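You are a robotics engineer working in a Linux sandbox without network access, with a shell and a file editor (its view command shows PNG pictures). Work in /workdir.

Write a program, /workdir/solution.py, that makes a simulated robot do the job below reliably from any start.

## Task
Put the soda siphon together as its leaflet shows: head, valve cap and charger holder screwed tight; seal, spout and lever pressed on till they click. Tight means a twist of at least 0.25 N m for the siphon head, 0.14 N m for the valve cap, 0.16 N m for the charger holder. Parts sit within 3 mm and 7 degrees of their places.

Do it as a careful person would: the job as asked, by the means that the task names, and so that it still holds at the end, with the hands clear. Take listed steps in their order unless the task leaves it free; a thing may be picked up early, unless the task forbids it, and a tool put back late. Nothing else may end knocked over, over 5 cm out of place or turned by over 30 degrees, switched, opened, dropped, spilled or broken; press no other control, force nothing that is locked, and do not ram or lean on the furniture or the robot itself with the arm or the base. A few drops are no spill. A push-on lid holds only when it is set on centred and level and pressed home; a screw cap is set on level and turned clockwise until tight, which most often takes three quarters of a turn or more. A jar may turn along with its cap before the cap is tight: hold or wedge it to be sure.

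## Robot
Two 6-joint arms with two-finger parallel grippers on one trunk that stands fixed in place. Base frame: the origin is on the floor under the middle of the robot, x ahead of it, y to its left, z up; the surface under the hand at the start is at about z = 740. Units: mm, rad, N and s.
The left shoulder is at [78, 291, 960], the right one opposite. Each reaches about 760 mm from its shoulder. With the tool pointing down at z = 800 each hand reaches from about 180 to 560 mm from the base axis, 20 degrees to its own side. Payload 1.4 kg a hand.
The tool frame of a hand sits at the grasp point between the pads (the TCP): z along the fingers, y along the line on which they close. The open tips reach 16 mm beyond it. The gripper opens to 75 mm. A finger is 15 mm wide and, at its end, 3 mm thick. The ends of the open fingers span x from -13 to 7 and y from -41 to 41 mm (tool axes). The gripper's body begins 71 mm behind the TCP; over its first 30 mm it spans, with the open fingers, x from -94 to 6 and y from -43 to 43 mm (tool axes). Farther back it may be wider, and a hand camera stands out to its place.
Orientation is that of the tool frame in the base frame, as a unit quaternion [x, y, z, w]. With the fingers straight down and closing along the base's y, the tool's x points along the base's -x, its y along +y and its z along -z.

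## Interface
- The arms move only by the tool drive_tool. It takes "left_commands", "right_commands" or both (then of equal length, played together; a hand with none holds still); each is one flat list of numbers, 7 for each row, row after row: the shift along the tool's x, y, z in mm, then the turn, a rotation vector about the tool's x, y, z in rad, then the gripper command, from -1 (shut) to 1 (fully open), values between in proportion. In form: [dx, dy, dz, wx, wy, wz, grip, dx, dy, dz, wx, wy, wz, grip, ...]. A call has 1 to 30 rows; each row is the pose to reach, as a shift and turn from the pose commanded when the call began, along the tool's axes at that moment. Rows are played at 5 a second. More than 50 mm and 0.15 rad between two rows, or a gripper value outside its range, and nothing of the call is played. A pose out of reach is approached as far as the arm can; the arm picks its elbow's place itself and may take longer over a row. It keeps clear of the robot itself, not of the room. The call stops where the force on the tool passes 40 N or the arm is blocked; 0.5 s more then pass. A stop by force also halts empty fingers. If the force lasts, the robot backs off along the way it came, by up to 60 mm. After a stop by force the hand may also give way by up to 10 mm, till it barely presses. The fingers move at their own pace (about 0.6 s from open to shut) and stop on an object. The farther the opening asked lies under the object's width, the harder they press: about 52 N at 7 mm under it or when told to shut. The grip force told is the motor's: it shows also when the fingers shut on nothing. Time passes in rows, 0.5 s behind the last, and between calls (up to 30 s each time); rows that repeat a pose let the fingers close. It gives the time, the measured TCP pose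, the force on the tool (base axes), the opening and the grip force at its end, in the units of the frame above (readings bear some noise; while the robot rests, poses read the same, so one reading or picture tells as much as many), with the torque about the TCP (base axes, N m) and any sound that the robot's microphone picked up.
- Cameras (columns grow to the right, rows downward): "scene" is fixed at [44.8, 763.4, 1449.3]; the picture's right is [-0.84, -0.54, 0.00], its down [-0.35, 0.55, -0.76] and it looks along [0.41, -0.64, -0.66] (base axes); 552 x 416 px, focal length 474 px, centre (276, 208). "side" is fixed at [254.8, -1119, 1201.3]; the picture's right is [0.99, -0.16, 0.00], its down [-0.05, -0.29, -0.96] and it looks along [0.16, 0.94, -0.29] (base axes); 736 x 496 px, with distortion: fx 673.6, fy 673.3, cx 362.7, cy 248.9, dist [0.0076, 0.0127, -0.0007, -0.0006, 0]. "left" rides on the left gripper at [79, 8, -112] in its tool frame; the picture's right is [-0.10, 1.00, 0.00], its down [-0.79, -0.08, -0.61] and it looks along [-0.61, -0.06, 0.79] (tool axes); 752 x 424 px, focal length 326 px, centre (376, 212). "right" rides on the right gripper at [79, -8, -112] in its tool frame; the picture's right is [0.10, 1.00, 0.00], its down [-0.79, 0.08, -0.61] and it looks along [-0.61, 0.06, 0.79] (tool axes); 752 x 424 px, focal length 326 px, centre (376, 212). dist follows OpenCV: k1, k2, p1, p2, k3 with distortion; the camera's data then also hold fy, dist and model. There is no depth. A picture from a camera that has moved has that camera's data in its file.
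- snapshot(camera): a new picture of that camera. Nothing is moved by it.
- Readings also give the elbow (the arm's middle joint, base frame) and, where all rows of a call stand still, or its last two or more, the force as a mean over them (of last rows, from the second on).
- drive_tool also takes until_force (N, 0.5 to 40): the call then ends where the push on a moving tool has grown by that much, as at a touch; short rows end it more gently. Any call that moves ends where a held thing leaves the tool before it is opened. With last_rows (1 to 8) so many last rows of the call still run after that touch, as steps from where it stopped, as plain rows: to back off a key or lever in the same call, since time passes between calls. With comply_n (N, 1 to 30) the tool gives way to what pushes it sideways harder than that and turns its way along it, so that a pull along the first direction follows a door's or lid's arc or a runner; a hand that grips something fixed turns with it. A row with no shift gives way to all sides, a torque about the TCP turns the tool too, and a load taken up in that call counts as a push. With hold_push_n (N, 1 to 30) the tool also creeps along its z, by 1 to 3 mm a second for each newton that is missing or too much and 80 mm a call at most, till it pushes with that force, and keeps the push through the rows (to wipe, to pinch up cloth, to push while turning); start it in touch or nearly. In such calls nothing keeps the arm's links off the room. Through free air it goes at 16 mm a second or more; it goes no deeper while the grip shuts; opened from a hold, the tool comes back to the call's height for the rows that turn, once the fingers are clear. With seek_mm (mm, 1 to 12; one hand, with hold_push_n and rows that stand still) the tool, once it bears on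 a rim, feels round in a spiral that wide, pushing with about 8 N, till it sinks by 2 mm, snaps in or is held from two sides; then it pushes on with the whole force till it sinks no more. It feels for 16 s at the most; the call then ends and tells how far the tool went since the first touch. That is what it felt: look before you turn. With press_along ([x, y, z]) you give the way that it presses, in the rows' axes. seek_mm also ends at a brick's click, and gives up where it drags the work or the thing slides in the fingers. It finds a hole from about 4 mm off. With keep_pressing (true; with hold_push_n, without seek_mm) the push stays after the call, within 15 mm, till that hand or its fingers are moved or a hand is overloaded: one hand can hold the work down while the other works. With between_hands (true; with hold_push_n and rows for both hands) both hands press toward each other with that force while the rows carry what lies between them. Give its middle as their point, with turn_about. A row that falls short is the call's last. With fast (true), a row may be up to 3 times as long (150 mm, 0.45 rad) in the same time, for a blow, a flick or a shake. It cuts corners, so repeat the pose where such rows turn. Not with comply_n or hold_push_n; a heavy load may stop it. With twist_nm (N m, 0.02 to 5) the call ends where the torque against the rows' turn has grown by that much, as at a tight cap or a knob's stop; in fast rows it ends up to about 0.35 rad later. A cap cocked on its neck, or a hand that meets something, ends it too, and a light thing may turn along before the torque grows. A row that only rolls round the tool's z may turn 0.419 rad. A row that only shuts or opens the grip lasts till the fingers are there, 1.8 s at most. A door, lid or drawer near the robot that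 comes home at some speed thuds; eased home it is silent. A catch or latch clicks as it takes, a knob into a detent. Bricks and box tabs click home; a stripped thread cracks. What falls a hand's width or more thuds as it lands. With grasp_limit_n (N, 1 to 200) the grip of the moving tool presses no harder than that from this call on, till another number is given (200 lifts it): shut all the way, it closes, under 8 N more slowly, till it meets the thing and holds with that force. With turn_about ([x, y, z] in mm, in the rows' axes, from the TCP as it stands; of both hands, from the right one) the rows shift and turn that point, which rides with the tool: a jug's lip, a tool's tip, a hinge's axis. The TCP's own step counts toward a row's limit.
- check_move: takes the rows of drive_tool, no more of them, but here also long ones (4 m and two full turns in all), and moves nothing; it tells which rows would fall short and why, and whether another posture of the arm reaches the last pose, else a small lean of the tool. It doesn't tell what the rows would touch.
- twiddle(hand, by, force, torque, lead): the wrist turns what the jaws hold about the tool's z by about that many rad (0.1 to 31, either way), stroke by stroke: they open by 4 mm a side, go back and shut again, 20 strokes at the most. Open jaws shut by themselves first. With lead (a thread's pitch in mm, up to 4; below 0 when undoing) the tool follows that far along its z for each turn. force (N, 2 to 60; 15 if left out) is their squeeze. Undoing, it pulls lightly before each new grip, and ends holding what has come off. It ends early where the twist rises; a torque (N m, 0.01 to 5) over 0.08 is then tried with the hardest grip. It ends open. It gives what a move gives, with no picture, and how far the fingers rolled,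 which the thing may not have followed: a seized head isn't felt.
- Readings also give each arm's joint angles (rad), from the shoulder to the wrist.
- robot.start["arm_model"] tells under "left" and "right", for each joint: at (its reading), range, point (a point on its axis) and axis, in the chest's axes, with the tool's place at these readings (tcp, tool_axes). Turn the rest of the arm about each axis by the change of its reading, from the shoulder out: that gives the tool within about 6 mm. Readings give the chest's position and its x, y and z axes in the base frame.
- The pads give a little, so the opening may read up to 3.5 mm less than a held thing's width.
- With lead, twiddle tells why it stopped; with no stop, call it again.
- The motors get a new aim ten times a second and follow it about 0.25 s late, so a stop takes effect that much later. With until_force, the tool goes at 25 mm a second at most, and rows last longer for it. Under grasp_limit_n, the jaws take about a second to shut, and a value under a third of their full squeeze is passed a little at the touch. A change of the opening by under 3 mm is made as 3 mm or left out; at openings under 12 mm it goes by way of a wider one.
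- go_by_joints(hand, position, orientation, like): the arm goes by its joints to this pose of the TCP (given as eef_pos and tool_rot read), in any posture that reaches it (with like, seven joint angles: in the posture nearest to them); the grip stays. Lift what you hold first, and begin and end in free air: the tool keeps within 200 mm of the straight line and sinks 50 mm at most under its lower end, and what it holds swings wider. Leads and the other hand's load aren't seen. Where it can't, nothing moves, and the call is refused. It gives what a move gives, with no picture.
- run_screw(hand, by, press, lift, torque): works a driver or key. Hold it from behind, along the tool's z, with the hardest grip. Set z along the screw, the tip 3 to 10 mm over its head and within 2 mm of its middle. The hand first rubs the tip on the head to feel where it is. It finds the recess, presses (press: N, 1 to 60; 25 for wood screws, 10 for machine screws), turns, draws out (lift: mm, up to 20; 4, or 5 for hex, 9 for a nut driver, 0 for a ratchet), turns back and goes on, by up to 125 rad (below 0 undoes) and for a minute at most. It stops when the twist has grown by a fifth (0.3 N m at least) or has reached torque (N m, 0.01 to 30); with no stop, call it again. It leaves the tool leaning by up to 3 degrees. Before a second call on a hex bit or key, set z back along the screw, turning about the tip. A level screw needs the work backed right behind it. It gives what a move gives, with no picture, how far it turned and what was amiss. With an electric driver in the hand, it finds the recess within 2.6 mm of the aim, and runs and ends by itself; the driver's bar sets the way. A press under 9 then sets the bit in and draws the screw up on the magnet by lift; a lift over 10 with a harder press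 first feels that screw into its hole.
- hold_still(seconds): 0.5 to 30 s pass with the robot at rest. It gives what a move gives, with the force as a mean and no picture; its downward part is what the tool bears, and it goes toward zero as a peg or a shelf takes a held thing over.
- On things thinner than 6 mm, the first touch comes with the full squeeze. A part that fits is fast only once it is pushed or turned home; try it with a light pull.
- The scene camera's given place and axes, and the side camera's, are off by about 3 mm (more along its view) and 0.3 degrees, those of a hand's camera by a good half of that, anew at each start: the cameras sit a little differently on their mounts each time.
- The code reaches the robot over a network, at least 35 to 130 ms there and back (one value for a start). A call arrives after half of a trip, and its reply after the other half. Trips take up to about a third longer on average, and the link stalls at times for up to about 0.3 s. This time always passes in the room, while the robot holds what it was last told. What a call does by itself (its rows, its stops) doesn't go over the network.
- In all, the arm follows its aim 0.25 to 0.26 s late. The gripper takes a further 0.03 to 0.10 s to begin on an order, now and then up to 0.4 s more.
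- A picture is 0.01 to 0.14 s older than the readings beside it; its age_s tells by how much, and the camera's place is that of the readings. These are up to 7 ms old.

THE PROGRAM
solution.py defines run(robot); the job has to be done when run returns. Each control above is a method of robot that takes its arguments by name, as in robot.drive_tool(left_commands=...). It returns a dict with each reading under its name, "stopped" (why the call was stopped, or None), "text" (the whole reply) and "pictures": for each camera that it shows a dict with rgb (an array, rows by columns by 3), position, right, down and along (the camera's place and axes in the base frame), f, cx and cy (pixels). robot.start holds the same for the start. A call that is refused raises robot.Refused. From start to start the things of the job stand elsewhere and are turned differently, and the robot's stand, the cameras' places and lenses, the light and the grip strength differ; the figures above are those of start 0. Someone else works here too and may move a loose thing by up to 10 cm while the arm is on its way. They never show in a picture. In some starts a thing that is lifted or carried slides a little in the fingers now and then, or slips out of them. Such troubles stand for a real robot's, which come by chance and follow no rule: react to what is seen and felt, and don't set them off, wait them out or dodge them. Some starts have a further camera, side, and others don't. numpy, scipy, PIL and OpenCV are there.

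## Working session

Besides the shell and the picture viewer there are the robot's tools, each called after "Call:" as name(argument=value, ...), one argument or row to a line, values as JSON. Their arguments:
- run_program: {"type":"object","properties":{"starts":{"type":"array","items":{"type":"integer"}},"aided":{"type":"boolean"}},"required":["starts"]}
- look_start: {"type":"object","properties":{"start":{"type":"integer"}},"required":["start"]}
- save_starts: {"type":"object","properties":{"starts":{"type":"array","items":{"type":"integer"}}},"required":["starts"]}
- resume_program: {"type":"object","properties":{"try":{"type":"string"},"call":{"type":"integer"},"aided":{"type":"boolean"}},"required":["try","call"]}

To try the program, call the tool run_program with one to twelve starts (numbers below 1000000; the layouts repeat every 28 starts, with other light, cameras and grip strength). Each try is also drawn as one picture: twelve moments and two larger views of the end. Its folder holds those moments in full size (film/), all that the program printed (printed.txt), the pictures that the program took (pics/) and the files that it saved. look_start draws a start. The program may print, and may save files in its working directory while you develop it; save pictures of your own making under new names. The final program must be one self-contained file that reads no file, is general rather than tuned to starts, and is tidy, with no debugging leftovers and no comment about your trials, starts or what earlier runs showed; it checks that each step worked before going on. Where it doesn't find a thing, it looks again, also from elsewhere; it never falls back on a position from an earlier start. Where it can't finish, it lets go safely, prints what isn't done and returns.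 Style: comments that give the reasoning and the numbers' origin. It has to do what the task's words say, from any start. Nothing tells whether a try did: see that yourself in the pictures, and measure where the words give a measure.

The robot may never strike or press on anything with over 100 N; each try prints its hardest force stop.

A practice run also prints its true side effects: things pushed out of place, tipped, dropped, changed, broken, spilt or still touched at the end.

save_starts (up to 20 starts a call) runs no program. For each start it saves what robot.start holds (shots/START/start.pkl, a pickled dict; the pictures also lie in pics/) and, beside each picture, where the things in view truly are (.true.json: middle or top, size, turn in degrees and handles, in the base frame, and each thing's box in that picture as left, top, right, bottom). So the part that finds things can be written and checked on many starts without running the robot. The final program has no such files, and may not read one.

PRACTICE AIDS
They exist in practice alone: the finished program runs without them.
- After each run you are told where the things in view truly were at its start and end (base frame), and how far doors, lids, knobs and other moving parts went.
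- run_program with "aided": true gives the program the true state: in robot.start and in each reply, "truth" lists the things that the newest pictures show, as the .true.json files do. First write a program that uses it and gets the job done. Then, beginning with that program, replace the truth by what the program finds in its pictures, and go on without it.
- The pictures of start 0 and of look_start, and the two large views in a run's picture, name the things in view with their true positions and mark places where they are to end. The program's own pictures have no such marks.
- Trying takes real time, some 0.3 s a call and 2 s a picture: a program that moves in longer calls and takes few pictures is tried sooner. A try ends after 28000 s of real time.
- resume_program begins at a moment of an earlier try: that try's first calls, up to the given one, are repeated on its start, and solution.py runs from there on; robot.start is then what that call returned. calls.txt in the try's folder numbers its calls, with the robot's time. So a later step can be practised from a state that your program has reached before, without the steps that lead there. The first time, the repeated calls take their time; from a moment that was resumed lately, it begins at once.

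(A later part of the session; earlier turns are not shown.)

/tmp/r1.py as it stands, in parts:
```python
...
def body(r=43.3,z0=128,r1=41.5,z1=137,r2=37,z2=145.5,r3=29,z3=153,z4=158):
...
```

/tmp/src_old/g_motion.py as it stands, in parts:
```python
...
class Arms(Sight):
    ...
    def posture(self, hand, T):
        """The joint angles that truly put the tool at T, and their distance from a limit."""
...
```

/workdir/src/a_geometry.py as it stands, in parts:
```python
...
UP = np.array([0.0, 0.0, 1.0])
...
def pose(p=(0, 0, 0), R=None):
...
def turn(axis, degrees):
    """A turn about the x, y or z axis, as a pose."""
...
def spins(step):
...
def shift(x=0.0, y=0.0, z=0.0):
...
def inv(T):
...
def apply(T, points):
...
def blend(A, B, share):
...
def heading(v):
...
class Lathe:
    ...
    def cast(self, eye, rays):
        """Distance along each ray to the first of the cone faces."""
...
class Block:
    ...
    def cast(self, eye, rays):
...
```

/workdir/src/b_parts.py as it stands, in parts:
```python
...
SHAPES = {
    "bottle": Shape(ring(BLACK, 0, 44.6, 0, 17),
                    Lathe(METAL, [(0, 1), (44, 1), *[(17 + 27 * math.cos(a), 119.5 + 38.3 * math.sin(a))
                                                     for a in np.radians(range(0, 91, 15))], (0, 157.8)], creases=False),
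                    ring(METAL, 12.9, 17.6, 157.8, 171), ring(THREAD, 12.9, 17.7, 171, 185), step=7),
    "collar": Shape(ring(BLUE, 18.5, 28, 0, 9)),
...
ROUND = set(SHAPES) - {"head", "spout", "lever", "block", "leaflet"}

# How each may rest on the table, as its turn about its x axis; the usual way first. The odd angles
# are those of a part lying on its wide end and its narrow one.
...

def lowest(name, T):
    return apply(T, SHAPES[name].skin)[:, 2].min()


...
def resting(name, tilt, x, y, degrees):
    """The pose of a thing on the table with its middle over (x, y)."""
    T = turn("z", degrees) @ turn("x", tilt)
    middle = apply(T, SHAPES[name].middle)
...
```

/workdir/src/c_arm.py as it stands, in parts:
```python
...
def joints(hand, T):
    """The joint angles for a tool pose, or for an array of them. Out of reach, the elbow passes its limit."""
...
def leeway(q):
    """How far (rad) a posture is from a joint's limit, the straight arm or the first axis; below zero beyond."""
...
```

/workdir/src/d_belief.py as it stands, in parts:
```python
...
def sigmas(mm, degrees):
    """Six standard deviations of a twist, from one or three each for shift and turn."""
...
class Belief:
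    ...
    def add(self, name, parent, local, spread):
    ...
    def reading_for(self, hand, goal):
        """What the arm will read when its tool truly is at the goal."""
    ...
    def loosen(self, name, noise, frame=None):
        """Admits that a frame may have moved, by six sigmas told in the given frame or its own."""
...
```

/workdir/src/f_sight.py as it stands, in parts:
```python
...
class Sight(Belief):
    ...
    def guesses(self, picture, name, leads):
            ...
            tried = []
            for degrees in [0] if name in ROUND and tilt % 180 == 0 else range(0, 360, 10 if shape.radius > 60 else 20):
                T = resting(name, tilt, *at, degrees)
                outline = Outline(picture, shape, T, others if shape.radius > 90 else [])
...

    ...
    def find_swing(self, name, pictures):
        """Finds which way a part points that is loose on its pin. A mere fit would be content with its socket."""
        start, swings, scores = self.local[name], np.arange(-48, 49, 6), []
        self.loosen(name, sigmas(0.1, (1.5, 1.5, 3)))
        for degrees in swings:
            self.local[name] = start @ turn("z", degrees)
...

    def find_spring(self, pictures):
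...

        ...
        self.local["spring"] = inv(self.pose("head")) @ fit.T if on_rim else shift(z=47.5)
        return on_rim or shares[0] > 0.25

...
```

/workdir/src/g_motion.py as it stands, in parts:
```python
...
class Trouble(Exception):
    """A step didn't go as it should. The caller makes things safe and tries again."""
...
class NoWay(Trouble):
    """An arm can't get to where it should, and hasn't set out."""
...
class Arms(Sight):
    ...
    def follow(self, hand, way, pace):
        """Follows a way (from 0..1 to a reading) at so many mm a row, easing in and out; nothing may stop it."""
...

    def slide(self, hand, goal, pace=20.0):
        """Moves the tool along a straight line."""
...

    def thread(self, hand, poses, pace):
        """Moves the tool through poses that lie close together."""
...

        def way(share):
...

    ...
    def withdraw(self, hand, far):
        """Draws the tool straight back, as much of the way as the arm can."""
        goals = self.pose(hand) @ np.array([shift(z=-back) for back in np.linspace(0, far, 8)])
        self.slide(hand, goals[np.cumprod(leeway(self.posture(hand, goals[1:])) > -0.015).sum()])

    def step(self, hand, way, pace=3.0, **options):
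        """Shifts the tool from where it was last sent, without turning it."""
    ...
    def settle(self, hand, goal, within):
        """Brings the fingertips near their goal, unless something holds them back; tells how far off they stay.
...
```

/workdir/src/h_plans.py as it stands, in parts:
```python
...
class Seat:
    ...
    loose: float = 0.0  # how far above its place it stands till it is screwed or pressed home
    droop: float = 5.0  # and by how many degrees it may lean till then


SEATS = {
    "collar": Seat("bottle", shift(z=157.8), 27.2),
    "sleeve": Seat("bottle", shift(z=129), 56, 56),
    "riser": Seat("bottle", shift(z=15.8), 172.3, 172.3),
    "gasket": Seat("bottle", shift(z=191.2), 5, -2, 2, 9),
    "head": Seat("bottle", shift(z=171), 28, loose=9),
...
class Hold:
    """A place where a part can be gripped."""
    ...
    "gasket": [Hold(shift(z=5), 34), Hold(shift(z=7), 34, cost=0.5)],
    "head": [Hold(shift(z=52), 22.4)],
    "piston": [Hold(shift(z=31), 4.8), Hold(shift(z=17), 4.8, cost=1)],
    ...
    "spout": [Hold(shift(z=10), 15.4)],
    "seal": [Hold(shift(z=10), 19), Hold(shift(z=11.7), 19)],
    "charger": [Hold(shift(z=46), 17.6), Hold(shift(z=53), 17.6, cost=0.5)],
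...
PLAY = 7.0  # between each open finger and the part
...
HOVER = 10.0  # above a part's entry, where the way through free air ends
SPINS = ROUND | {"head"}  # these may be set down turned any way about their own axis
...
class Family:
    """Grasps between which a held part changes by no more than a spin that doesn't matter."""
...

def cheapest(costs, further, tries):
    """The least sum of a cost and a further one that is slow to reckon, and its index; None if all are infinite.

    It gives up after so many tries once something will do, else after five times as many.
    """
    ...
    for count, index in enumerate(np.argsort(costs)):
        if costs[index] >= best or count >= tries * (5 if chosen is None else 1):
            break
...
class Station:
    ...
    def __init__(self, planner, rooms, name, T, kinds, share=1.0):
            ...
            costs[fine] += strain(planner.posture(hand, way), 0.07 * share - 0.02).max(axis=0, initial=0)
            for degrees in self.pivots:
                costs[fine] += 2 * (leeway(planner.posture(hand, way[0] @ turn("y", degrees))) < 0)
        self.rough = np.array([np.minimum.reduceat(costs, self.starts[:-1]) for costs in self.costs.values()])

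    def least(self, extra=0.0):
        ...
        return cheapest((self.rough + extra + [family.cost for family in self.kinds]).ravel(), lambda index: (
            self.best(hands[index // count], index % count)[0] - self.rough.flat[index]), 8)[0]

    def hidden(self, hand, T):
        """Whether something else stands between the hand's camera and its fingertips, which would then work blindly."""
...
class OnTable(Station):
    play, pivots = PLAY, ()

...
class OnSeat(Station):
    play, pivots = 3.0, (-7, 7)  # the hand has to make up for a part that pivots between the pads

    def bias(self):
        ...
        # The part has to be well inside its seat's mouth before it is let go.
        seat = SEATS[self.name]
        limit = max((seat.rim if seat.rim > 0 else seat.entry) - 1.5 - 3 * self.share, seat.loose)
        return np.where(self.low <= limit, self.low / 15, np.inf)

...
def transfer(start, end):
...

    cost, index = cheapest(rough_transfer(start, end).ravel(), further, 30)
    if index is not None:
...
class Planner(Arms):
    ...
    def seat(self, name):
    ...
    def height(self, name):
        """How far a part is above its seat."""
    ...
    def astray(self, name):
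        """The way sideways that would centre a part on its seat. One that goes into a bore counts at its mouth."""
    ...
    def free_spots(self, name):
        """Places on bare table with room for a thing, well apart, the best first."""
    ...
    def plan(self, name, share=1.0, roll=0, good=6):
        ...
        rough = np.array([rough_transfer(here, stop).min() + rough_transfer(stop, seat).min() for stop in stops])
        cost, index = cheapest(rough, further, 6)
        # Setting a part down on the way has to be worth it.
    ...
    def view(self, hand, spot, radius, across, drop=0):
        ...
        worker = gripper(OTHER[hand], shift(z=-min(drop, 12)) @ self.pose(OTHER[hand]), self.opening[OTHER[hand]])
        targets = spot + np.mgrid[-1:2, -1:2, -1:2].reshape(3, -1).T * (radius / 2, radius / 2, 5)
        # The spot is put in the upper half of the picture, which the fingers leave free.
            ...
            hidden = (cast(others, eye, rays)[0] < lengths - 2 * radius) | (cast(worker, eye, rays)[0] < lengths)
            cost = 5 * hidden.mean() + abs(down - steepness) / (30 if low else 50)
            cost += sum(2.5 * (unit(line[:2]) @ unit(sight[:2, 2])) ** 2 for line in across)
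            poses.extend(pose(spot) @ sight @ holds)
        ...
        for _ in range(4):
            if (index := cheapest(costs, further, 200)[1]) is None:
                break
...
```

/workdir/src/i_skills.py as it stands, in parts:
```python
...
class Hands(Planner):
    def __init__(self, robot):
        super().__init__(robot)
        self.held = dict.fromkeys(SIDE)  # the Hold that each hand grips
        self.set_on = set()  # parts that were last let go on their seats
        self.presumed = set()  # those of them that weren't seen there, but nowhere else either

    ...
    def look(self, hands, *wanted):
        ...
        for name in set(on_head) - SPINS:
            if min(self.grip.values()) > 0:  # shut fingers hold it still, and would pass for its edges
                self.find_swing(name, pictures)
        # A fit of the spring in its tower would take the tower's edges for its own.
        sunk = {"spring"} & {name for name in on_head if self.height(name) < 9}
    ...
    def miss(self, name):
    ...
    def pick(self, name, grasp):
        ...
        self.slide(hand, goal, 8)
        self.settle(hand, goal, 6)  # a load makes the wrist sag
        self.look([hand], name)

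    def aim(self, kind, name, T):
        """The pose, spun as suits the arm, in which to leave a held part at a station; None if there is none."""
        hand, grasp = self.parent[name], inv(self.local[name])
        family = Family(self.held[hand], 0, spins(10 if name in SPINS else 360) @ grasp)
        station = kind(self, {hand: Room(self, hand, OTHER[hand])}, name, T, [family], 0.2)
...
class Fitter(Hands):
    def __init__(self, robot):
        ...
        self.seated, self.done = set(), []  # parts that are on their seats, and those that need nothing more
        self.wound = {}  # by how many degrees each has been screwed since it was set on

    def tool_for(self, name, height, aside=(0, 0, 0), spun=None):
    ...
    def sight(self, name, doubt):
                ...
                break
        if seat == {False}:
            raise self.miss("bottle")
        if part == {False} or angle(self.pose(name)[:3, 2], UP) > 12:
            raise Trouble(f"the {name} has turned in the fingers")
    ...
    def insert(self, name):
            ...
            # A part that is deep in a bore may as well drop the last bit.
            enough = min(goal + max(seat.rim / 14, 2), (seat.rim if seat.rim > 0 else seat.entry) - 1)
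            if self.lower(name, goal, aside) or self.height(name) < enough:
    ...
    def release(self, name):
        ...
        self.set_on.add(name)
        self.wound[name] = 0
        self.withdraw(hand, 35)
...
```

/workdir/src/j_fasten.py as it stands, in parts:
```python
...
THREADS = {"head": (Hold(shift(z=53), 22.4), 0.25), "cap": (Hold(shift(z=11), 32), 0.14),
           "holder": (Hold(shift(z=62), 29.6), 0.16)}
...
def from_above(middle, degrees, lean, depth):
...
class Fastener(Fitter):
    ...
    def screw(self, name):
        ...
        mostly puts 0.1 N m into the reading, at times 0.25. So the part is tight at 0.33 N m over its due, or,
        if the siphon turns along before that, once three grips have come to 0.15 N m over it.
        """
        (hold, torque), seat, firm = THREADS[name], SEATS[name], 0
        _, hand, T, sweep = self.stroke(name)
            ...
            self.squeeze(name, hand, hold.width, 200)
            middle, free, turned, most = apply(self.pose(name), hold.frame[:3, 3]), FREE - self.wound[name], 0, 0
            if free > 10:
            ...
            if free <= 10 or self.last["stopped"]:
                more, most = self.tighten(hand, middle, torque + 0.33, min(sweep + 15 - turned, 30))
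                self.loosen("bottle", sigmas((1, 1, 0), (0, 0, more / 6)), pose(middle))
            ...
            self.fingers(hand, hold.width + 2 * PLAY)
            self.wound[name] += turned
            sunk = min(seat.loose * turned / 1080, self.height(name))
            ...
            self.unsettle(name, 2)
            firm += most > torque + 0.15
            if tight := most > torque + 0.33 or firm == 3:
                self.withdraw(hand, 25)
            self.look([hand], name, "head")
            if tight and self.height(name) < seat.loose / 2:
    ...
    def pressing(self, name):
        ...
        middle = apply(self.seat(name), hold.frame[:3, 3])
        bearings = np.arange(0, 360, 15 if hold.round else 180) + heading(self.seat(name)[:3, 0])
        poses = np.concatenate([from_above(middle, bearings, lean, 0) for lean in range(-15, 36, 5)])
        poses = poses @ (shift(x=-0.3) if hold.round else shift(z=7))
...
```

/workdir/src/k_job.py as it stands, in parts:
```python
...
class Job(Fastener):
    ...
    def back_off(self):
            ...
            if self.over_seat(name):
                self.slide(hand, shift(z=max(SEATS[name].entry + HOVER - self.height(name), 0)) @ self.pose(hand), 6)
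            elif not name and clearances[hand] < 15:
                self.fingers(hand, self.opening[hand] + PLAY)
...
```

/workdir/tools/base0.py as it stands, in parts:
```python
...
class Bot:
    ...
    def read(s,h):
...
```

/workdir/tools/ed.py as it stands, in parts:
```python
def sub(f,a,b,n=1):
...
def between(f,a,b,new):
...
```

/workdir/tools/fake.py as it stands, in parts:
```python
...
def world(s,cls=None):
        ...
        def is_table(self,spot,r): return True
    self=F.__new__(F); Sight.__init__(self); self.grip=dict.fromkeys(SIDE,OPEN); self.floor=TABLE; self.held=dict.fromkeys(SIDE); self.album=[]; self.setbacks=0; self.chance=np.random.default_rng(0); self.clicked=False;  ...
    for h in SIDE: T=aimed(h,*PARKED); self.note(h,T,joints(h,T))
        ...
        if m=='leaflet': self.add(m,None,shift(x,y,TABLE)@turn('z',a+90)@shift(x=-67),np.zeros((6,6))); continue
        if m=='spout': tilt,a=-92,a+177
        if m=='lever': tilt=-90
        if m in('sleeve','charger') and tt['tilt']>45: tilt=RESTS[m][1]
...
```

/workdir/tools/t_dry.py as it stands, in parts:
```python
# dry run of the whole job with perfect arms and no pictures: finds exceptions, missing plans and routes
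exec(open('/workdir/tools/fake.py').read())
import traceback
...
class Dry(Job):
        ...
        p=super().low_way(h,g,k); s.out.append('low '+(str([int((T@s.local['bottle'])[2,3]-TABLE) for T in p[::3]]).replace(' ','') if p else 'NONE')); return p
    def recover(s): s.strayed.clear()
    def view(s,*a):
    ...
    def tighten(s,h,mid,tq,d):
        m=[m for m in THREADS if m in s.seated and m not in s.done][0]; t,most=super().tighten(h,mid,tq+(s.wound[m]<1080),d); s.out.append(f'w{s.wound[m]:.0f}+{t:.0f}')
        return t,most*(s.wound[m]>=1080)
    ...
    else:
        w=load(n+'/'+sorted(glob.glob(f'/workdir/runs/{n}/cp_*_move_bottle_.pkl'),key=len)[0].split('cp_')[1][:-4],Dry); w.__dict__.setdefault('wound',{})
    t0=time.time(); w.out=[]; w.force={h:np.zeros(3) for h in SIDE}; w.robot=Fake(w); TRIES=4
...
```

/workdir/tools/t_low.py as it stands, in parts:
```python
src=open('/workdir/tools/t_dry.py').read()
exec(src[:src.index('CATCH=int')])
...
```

```bash
cd /workdir; export OPENBLAS_NUM_THREADS=1; cp -r src /tmp/src_bak12; cat tools/ed.py; grep -n "RESTS\|SETTLED\|resting(" src/*.py tools/fake.py tools/t_dry.py tools/t_plan.py | cut -c1-170; cat tools/full.py; sed -n '/^def spins/,/^$/p' src/a_geometry.py
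```

```text
def sub(f,a,b,n=1):
    f='/workdir/src/'+f if '/' not in f else f
    s=open(f).read(); assert a in s,(f,a); open(f,'w').write(s.replace(a,b) if n==0 else s.replace(a,b,n))
def between(f,a,b,new):
    "replaces from the start of a up to (not including) b"
    f='/workdir/src/'+f if '/' not in f else f
    s=open(f).read(); i=s.index(a); j=s.index(b,i+1) if b else len(s); open(f,'w').write(s[:i]+new+s[j:])
src/b_parts.py:69:RESTS = {
src/b_parts.py:76:SETTLED = {name: RESTS[name] if name in ("spout", "lever") else RESTS[name][:1] for name in RESTS} | {
src/b_parts.py:82:    return abs(T[2, 2] - math.cos(math.radians(RESTS[name][0]))) < 0.3
src/b_parts.py:93:def resting(name, tilt, x, y, degrees):
src/f_sight.py:175:        for (at, doubt), tilt in itertools.product(leads(picture, name), RESTS[name]):
src/f_sight.py:178:                T = resting(name, tilt, *at, degrees)
src/f_sight.py:183:            starts += sorted(tried, key=lambda entry: -entry[0])[:2 if tilt == RESTS[name][0] else 1]
src/f_sight.py:248:                T = resting("bottle", 0, *T[:2, 3], heading(T[:3, 0]))
src/h_plans.py:297:        stops = [OnTable(self, rooms, name, resting(name, tilt, *spot, degrees), kinds)
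src/h_plans.py:298:                 for spot in itertools.islice(self.free_spots(name), 5) for tilt in SETTLED[name]
src/i_skills.py:126:            T = resting(name, RESTS[name][0], *self.pose(name)[:2, 3], 0)
src/i_skills.py:223:        anywhere = (shift(z=lift) @ resting(name, tilt, *spot, degrees) for lift in (0, 3, 8, 18)
src/i_skills.py:225:                    for tilt in RESTS[name] for degrees in range(0, 360, 360 if name in SPINS and tilt % 180 == 0 else 30))
tools/fake.py:13:        x,y=tt['centre'][:2]; a=tt['yaw']; tilt=RESTS[m][0]
tools/fake.py:17:        if m in('sleeve','charger') and tt['tilt']>45: tilt=RESTS[m][1]
tools/fake.py:18:        self.add(m,None,resting(m,tilt,x,y,a),np.zeros((6,6)))
_run = run
@brief
def run(robot):
    global Job
    J = Job; job = start(robot, J); Job = lambda robot: job
    try: _run(robot)
    finally: Job = J; print('time', job.last['time_s'], 'calls', job.robot.n)
def spins(step):
    return np.array([turn("z", degrees) for degrees in range(0, 360, step)])
```

```bash
cd /workdir; export OPENBLAS_NUM_THREADS=1; cat > /tmp/e.py <<'E'
exec(open('/workdir/tools/ed.py').read())
between('b_parts.py','# How each may rest on the table','def lowest','''# How each may rest on the table, by its turn about its x axis; the usual way first. The odd angles
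# are those of a part lying on its wide end and its narrow one.
RESTS = {name: [turn("x", tilt) for tilt in tilts] for name, tilts in {
    "bottle": [0], "collar": [0], "sleeve": [0, 84.8, 180], "riser": [86], "gasket": [0], "head": [0],
    "piston": [0, 98.4], "spring": [0, 90], "cap": [0, 90, 180], "spout": [92, -92], "seal": [0, 90],
    "charger": [0, 90], "holder": [92.6, 0], "lever": [90, -90], "block": [0], "leaflet": [0]}.items()}
# A head that has fallen may lie on any of these faces of its hull.
RESTS["head"] += [turn("x", tilt) @ turn("z", spin) for tilt, spin in (
    (90, -9), (61, -153), (66, 143), (36, -110), (123, -156), (147, 139), (153, -153), (180, 0))]

# The rests in which a part may be set down on its way: it stays put, and can be taken up again.
SETTLED = {name: rests[name == "charger":1 if name in ("spring", "seal") else 2] for name, rests in RESTS.items()}


def usual(name, T):
    """Whether a thing rests the way it nearly always does."""
    return abs(T[2, 2] - RESTS[name][0][2, 2]) < 0.15


def bearings(rest, step, spins):
    """The ways to point a thing in a rest. One will do for a thing that stands on an axis about which it spins."""
    return range(0, 360, 360 if spins and abs(rest[2, 2]) > 0.99 else step)


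''')
sub('b_parts.py','def resting(name, tilt, x, y, degrees):','def resting(name, rest, x, y, degrees):')
sub('b_parts.py','T = turn("z", degrees) @ turn("x", tilt)','T = turn("z", degrees) @ rest')
sub('f_sight.py','for (at, doubt), tilt in itertools','for (at, doubt), rest in itertools')
sub('f_sight.py','''for degrees in [0] if name in ROUND and tilt % 180 == 0 else range(0, 360, 10 if shape.radius > 60 else 20):
                T = resting(name, tilt, *at, degrees)''','''for degrees in bearings(rest, 10 if shape.radius > 60 else 20, name in ROUND):
                T = resting(name, rest, *at, degrees)''')
sub('f_sight.py','[:2 if tilt == RESTS[name][0] else 1]','[:2 if rest is RESTS[name][0] else 1]')
sub('f_sight.py','resting("bottle", 0, *T','resting("bottle", pose(), *T')
sub('f_sight.py','return on_rim or shares[0] > 0.25','return bool(on_rim or shares[0] > 0.25)')
sub('f_sight.py','''"""Finds which way a part points that is loose on its pin. A mere fit would be content with its socket."""
        start, swings, scores = self.local[name], np.arange(-48, 49, 6), []
        self.loosen(name, sigmas(0.1, (1.5, 1.5, 3)))
''','''"""Finds which way a part points that may have turned on its seat. A mere fit would be content with its hub."""
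        start, swings, scores = self.local[name], np.arange(-48, 49, 6), []
''')
sub('i_skills.py','''for its edges
                self.find_swing''','''for its edges
                self.loosen(name, sigmas(0.1, (1.5, 1.5, 3)))
                self.find_swing''')
sub('h_plans.py','''resting(name, tilt, *spot, degrees), kinds)
                 for spot in itertools.islice(self.free_spots(name), 5) for tilt in SETTLED[name]
                 for degrees in ([0] if name in SPINS and tilt % 180 == 0 else range(0, 360, 30))]''','''resting(name, rest, *spot, degrees), kinds)
                 for spot in itertools.islice(self.free_spots(name), 5) for rest in SETTLED[name]
                 for degrees in bearings(rest, 30, name in SPINS)]''')
sub('i_skills.py','''resting(name, tilt, *spot, degrees) for lift in (0, 3, 8, 18)
                    for spot in itertools.islice(self.free_spots(name), 5)
                    for tilt in RESTS[name] for degrees in range(0, 360, 360 if name in SPINS and tilt % 180 == 0 else 30))''','''resting(name, rest, *spot, degrees) for lift in (0, 3, 8, 18)
                    for rest in RESTS[name] for spot in itertools.islice(self.free_spots(name), 5)
                    for degrees in bearings(rest, 30, name in SPINS))''')
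sub('i_skills.py','''        family = Family(self.held[hand], 0, spins(10 if name in SPINS else 360) @ grasp)''','''        free = name in ROUND or (name in SPINS and T[2, 2] > 0.99)
        family = Family(self.held[hand], 0, spins(10 if free else 360) @ grasp)''')
sub('j_fasten.py','''        bearings = np.arange(0, 360, 15 if hold.round else 180) + heading(self.seat(name)[:3, 0])
        poses = np.concatenate([from_above(middle, bearings, lean, 0)''','''        degrees = np.arange(0, 360, 15 if hold.round else 180) + heading(self.seat(name)[:3, 0])
        poses = np.concatenate([from_above(middle, degrees, lean, 0)''')
# holds
sub('h_plans.py','"head": [Hold(shift(z=52), 22.4)],','"head": [Hold(shift(z=52), 22.4), Hold(shift(z=12), 46.4, cost=6)],')
sub('h_plans.py','"seal": [Hold(shift(z=10), 19), Hold(shift(z=11.7), 19)],','"seal": [Hold(shift(z=9), 19), Hold(shift(z=10), 19, cost=0.7), Hold(shift(z=11.7), 19, cost=3)],')
sub('h_plans.py','''        seat = SEATS[self.name]
        limit = max((seat.rim if seat.rim > 0 else seat.entry) - 1.5 - 3 * self.share, seat.loose)
''','''        seat = SEATS[self.name]
        limit = max(seat.mouth - 1.5 - min(seat.mouth / 5, 3) * self.share, seat.loose)
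''')
sub('h_plans.py','''may lean till then

''','''may lean till then

    @property
    def mouth(self):
        """The height above its place at which a part enters its bore, or else meets its pin or thread."""
        return self.rim if self.rim > 0 else self.entry

''')
sub('i_skills.py','(seat.rim if seat.rim > 0 else seat.entry) - 1)','seat.mouth - 1)')
# search
sub('h_plans.py','def cheapest(costs, further, tries):','def cheapest(costs, further, tries, most=np.inf):')
sub('h_plans.py','else after five times as many.','else after the most.')
sub('h_plans.py','count >= tries * (5 if chosen is None else 1):','count >= (most if chosen is None else tries):')
sub('h_plans.py','self.rough.flat[index]), 8)[0]','self.rough.flat[index]), 8, 500)[0]')
sub('h_plans.py','.ravel(), further, 30)','.ravel(), further, 30, 500)')
sub('h_plans.py','cheapest(rough, further, 6)','cheapest(rough, further, 6, 30)')
sub('h_plans.py','cheapest(costs, further, 200)','cheapest(costs, further, 200, 1000)')
sub('h_plans.py','''            for degrees in self.pivots:
                costs[fine] += 2 * (leeway(planner.posture(hand, way[0] @ turn("y", degrees))) < 0)
''','''            for lean in self.leans:
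                costs[fine] += 1.5 * (leeway(planner.posture(hand, way[[0, -1]] @ lean)).min(axis=0) < 0.02)
''')
sub('h_plans.py','play, pivots = PLAY, ()','play, leans = PLAY, ()')
sub('h_plans.py','''    play, pivots = 3.0, (-7, 7)  # the hand has to make up for a part that pivots between the pads
''','''    # The hand has to make up for its own errors, and for a part that pivots between the pads.
    play, leans = 3.0, [turn(axis, side * degrees) for axis, degrees in zip("xyyz", (5, 6, 12, 5)) for side in (-1, 1)]
''')
sub('h_plans.py','''            cost = 5 * hidden.mean() + abs(down - steepness) / (30 if low else 50)
''','''            printed = np.isfinite(cast(leaflet, eye, rays)[0])  # print behind a thing may pass for its edges
            cost = 5 * hidden.mean() + printed.mean() + abs(down - steepness) / (30 if low else 50)
''')
sub('h_plans.py','''        targets = spot +''','''        leaflet = [body for body in others if body[0] is SHAPES["leaflet"]]
        targets = spot +''')
# reach
between('g_motion.py','    def slide(','    def thread','''    def spare(self, hand, T):
        """The arm's leeway with the tool truly at a pose."""
        return leeway(joints(hand, self.reading_for(hand, T)))

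    def slide(self, hand, goal, pace=20.0):
        """Moves the tool along a straight line."""
        start = self.pose(hand)
        if min(self.spare(hand, blend(start, goal, share)) for share in (0.5, 1)) < -0.05:
            raise NoWay(f"the {hand} arm can't reach where it should")
        self.follow(hand, lambda share: self.reading_for(hand, blend(start, goal, share)), pace)

''')
sub('g_motion.py','''        goals = self.pose(hand) @ np.array([shift(z=-back) for back in np.linspace(0, far, 8)])
        self.slide(hand, goals[np.cumprod(leeway(self.posture(hand, goals[1:])) > -0.015).sum()])''','''        goals = [self.pose(hand) @ shift(z=-back) for back in np.linspace(0, far, 8)]
        self.slide(hand, goals[np.cumprod([self.spare(hand, T) > -0.015 for T in goals[1:]]).sum()])''')
sub('k_job.py','''                self.slide(hand, shift(z=max(SEATS[name].entry + HOVER - self.height(name), 0)) @ self.pose(hand), 6)
''','''                lift = max(SEATS[name].entry + HOVER - self.height(name), 0) * UP
                try:
                    self.slide(hand, pose(lift) @ self.pose(hand), 6)
                except NoWay:  # at a joint's limit, the robot leans the tool as it must
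                    self.step(hand, lift)
''')
# a fit that has gone astray
sub('i_skills.py','''        self.settle(hand, goal, 6)  # a load makes the wrist sag
        self.look([hand], name)
''','''        self.settle(hand, goal, 6)  # a load makes the wrist sag
        self.look([hand], name)
        self.as_picked = self.local[name]
''')
sub('i_skills.py','''that each hand grips
''','''that each hand grips
        self.as_picked = None  # how the last thing lay in the hand when it had just been lifted
''')
sub('i_skills.py','''        if seat == {False}:
            raise self.miss("bottle")
''','''        # The pads are 10 mm wide, so a fit that has the part's axis farther than that from them has gone astray.
        if np.hypot(*apply(inv(self.local[name] @ self.held[hand].frame), (1, 0, 11))[:2]) > 12:
            self.add(name, hand, self.as_picked, np.diag(sigmas(1.5, 3) ** 2))
            self.loosen(hand, sigmas(3, 0.5))
            raise Trouble(f"the {name} was mistaken for something else")
        if seat == {False}:
            raise self.miss("bottle")
''')
# tightening
sub('i_skills.py','''        self.wound = {}  # by how many degrees each has been screwed since it was set on
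''','''        self.wound = self.firm = 0  # since a part was set on: the degrees it was screwed, and the firm twists it got
''')
sub('i_skills.py','self.wound[name] = 0','self.wound = self.firm = 0')
sub('j_fasten.py','(hold, torque), seat, firm = THREADS[name], SEATS[name], 0','(hold, torque), seat = THREADS[name], SEATS[name]')
sub('j_fasten.py','FREE - self.wound[name], 0, 0','FREE - self.wound, 0, 0')
sub('j_fasten.py','min(sweep + 15 - turned, 30))','min(sweep + 15 - turned, 46))')
sub('j_fasten.py','self.wound[name] += turned','self.wound += turned')
sub('j_fasten.py','''            firm += most > torque + 0.15
            if tight := most > torque + 0.33 or firm == 3:
                self.withdraw(hand, 25)
''','''            self.firm += most > torque + 0.15
            if tight := most > torque + 0.33 or self.firm >= 3:
                self.withdraw(hand, 25)
            if most and name == "head":  # the pads may slip round its tower by 25 degrees before they bite
                self.find_swing(name, [self.snap(hand)])
''')
sub('j_fasten.py','if the siphon turns along before that,','if the pads slip or the siphon turns along,')
# tools
sub('/workdir/tools/fake.py',"tilt=RESTS[m][0]","tilt=RESTS[m][0]")
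sub('/workdir/tools/fake.py',"tilt,a=-92,a+177","tilt,a=RESTS[m][1],a+177")
sub('/workdir/tools/fake.py',"tilt=-90","tilt=RESTS[m][1]")
sub('/workdir/tools/fake.py',"self.wound={};","self.wound=self.firm=0;")
sub('/workdir/tools/t_dry.py',"s.wound[m]","s.wound",0)
sub('/workdir/tools/t_dry.py',"w.__dict__.setdefault('wound',{})","w.wound=w.firm=0")
sub('/workdir/tools/t_dry.py',"    def recover(s)","    def find_swing(s,*a): pass\n    def recover(s)")
E
python /tmp/e.py; grep -n "cheapest(" src/*.py | cut -c1-150; sed -n '/^def cast/,/^$/p' src/a_geometry.py; cat tools/lib.py
```

```text
src/h_plans.py:118:def cheapest(costs, further, tries, most=np.inf):
src/h_plans.py:164:        return cheapest((self.rough + extra + [family.cost for family in self.kinds]).ravel(), lambda index: (
src/h_plans.py:185:            cost, index = cheapest(self.costs[hand][self.starts[kind]:self.starts[kind + 1]], further, 4)
src/h_plans.py:240:    cost, index = cheapest(rough_transfer(start, end).ravel(), further, 30, 500)
src/h_plans.py:314:        cost, index = cheapest(rough, further, 6, 30)
src/h_plans.py:376:            if (index := cheapest(costs, further, 200, 1000)[1]) is None:
src/i_skills.py:276:        _, index = cheapest(2 * np.arange(len(spots)), lambda k: (
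src/i_skills.py:299:            cost, index = cheapest(strain(postures).max(axis=0) + self.whim(ways.shape[1]), lambda k: crowding(min(
src/j_fasten.py:158:            cost, index = cheapest(costs + self.whim(len(costs)), lambda k: crowding(min(
src/k_job.py:33:        _, index = cheapest(costs, lambda index: 0 if name in self.seated or turned(index, self.plan)[0] else 50, 6)
def cast(bodies, eye, rays):
    """Distance and colour of the nearest of some (shape, pose) bodies along each ray."""
    depth, colour = np.full(len(rays), np.inf), np.zeros(len(rays), int)
    for shape, T in bodies:
        d, c = shape.cast(T, eye, rays)
        colour = np.where(d < depth, c, colour)
        depth = np.minimum(d, depth)
    return depth, colour
# loads the program's modules (src/a_*.py ...) into the caller's globals
import glob as _g, sys, pickle, time
sys.path.insert(0,'/workdir/tools')
for _f in sorted(_g.glob('/workdir/src/[a-y]_*.py')): exec(compile(open(_f).read(),_f,'exec'))
from PIL import Image
from truth import SH
np.set_printoptions(precision=2,suppress=True,linewidth=200)
def tile(ims,out='/workdir/view/a.png',cols=6):
    ims=list(ims)
    while len(ims)%cols: ims.append(ims[0]*0)
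    Image.fromarray(np.vstack([np.hstack(ims[i:i+cols]) for i in range(0,len(ims),cols)])).save(out)
```

```bash
cd /workdir && wc -l src/*.py && ls tools && cat tools/full.py && cat tools/build.py
```

```text
   288 src/a_geometry.py
   103 src/b_parts.py
   149 src/c_arm.py
   143 src/d_belief.py
   222 src/e_pictures.py
   328 src/f_sight.py
   256 src/g_motion.py
   383 src/h_plans.py
   489 src/i_skills.py
   213 src/j_fasten.py
   133 src/k_job.py
    93 src/z_debug.py
  2800 total
base0.py
bel.py
build.py
cal1.py
cal2.py
cal3.py
crops.py
drops.py
e1.py
e2.py
e3.py
e4.py
ed.py
exp_begin.py
exp_body.py
exp_survey.py
exp_track.py
fake.py
fit0.py
fit1.py
fitfinger.py
fitk.py
full.py
geo.py
grid.py
hull.py
jumps.py
kin.py
kin_probe.py
lay.py
lay2.py
lg.sh
lib.py
ov.py
ovs.py
pecks.py
peckstat.py
picks.py
pshapes.py
rect.py
refit.py
refit1.py
rests.py
settle2.py
settles.py
sh.py
sheet.py
shm.py
st.sh
stiff.py
stiff2.py
t_dry.py
t_find.py
t_guess.py
t_hem.py
t_low.py
t_plan.py
t_seen.py
t_spring.py
t_track.py
tight.py
truth.py
x_wob.py
zm.py
_run = run
@brief
def run(robot):
    global Job
    J = Job; job = start(robot, J); Job = lambda robot: job
    try: _run(robot)
    finally: Job = J; print('time', job.last['time_s'], 'calls', job.robot.n)
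# build.py [experiment.py] [run/cp_tag ...]  -> solution.py (dev);  build.py final -> solution.py without the harness
import sys,glob,pickle,zlib,base64,re
a=sys.argv[1:]; s=''.join(open(f).read() for f in sorted(glob.glob('/workdir/src/[a-y]_*.py')))
if a!=['final']:
    s+=open('/workdir/src/z_debug.py').read(); R={}
    for x in a:
        if x.endswith('.py'): s+='\n'+open(x).read()
        else:
            f=glob.glob(f'/workdir/runs/{x}*.pkl')[0]; n=int(re.search(r'cp_(\d+)',f)[1]); d=f.rsplit('/',1)[0]
            t=[float(m[2]) for l in open(d+'/log.txt') if (m:=re.match(r'  #(\d+) ([\d.]+) ',l)) and int(m[1])<=n][-1]
            R[t]=base64.b64encode(zlib.compress(open(f,'rb').read())); print(d[14:],'resume at call',n,'t',t)
    if R: s+='\nRESUME=%r\n'%R
open('/workdir/solution.py','w').write(s); compile(s,'solution.py','exec')
```

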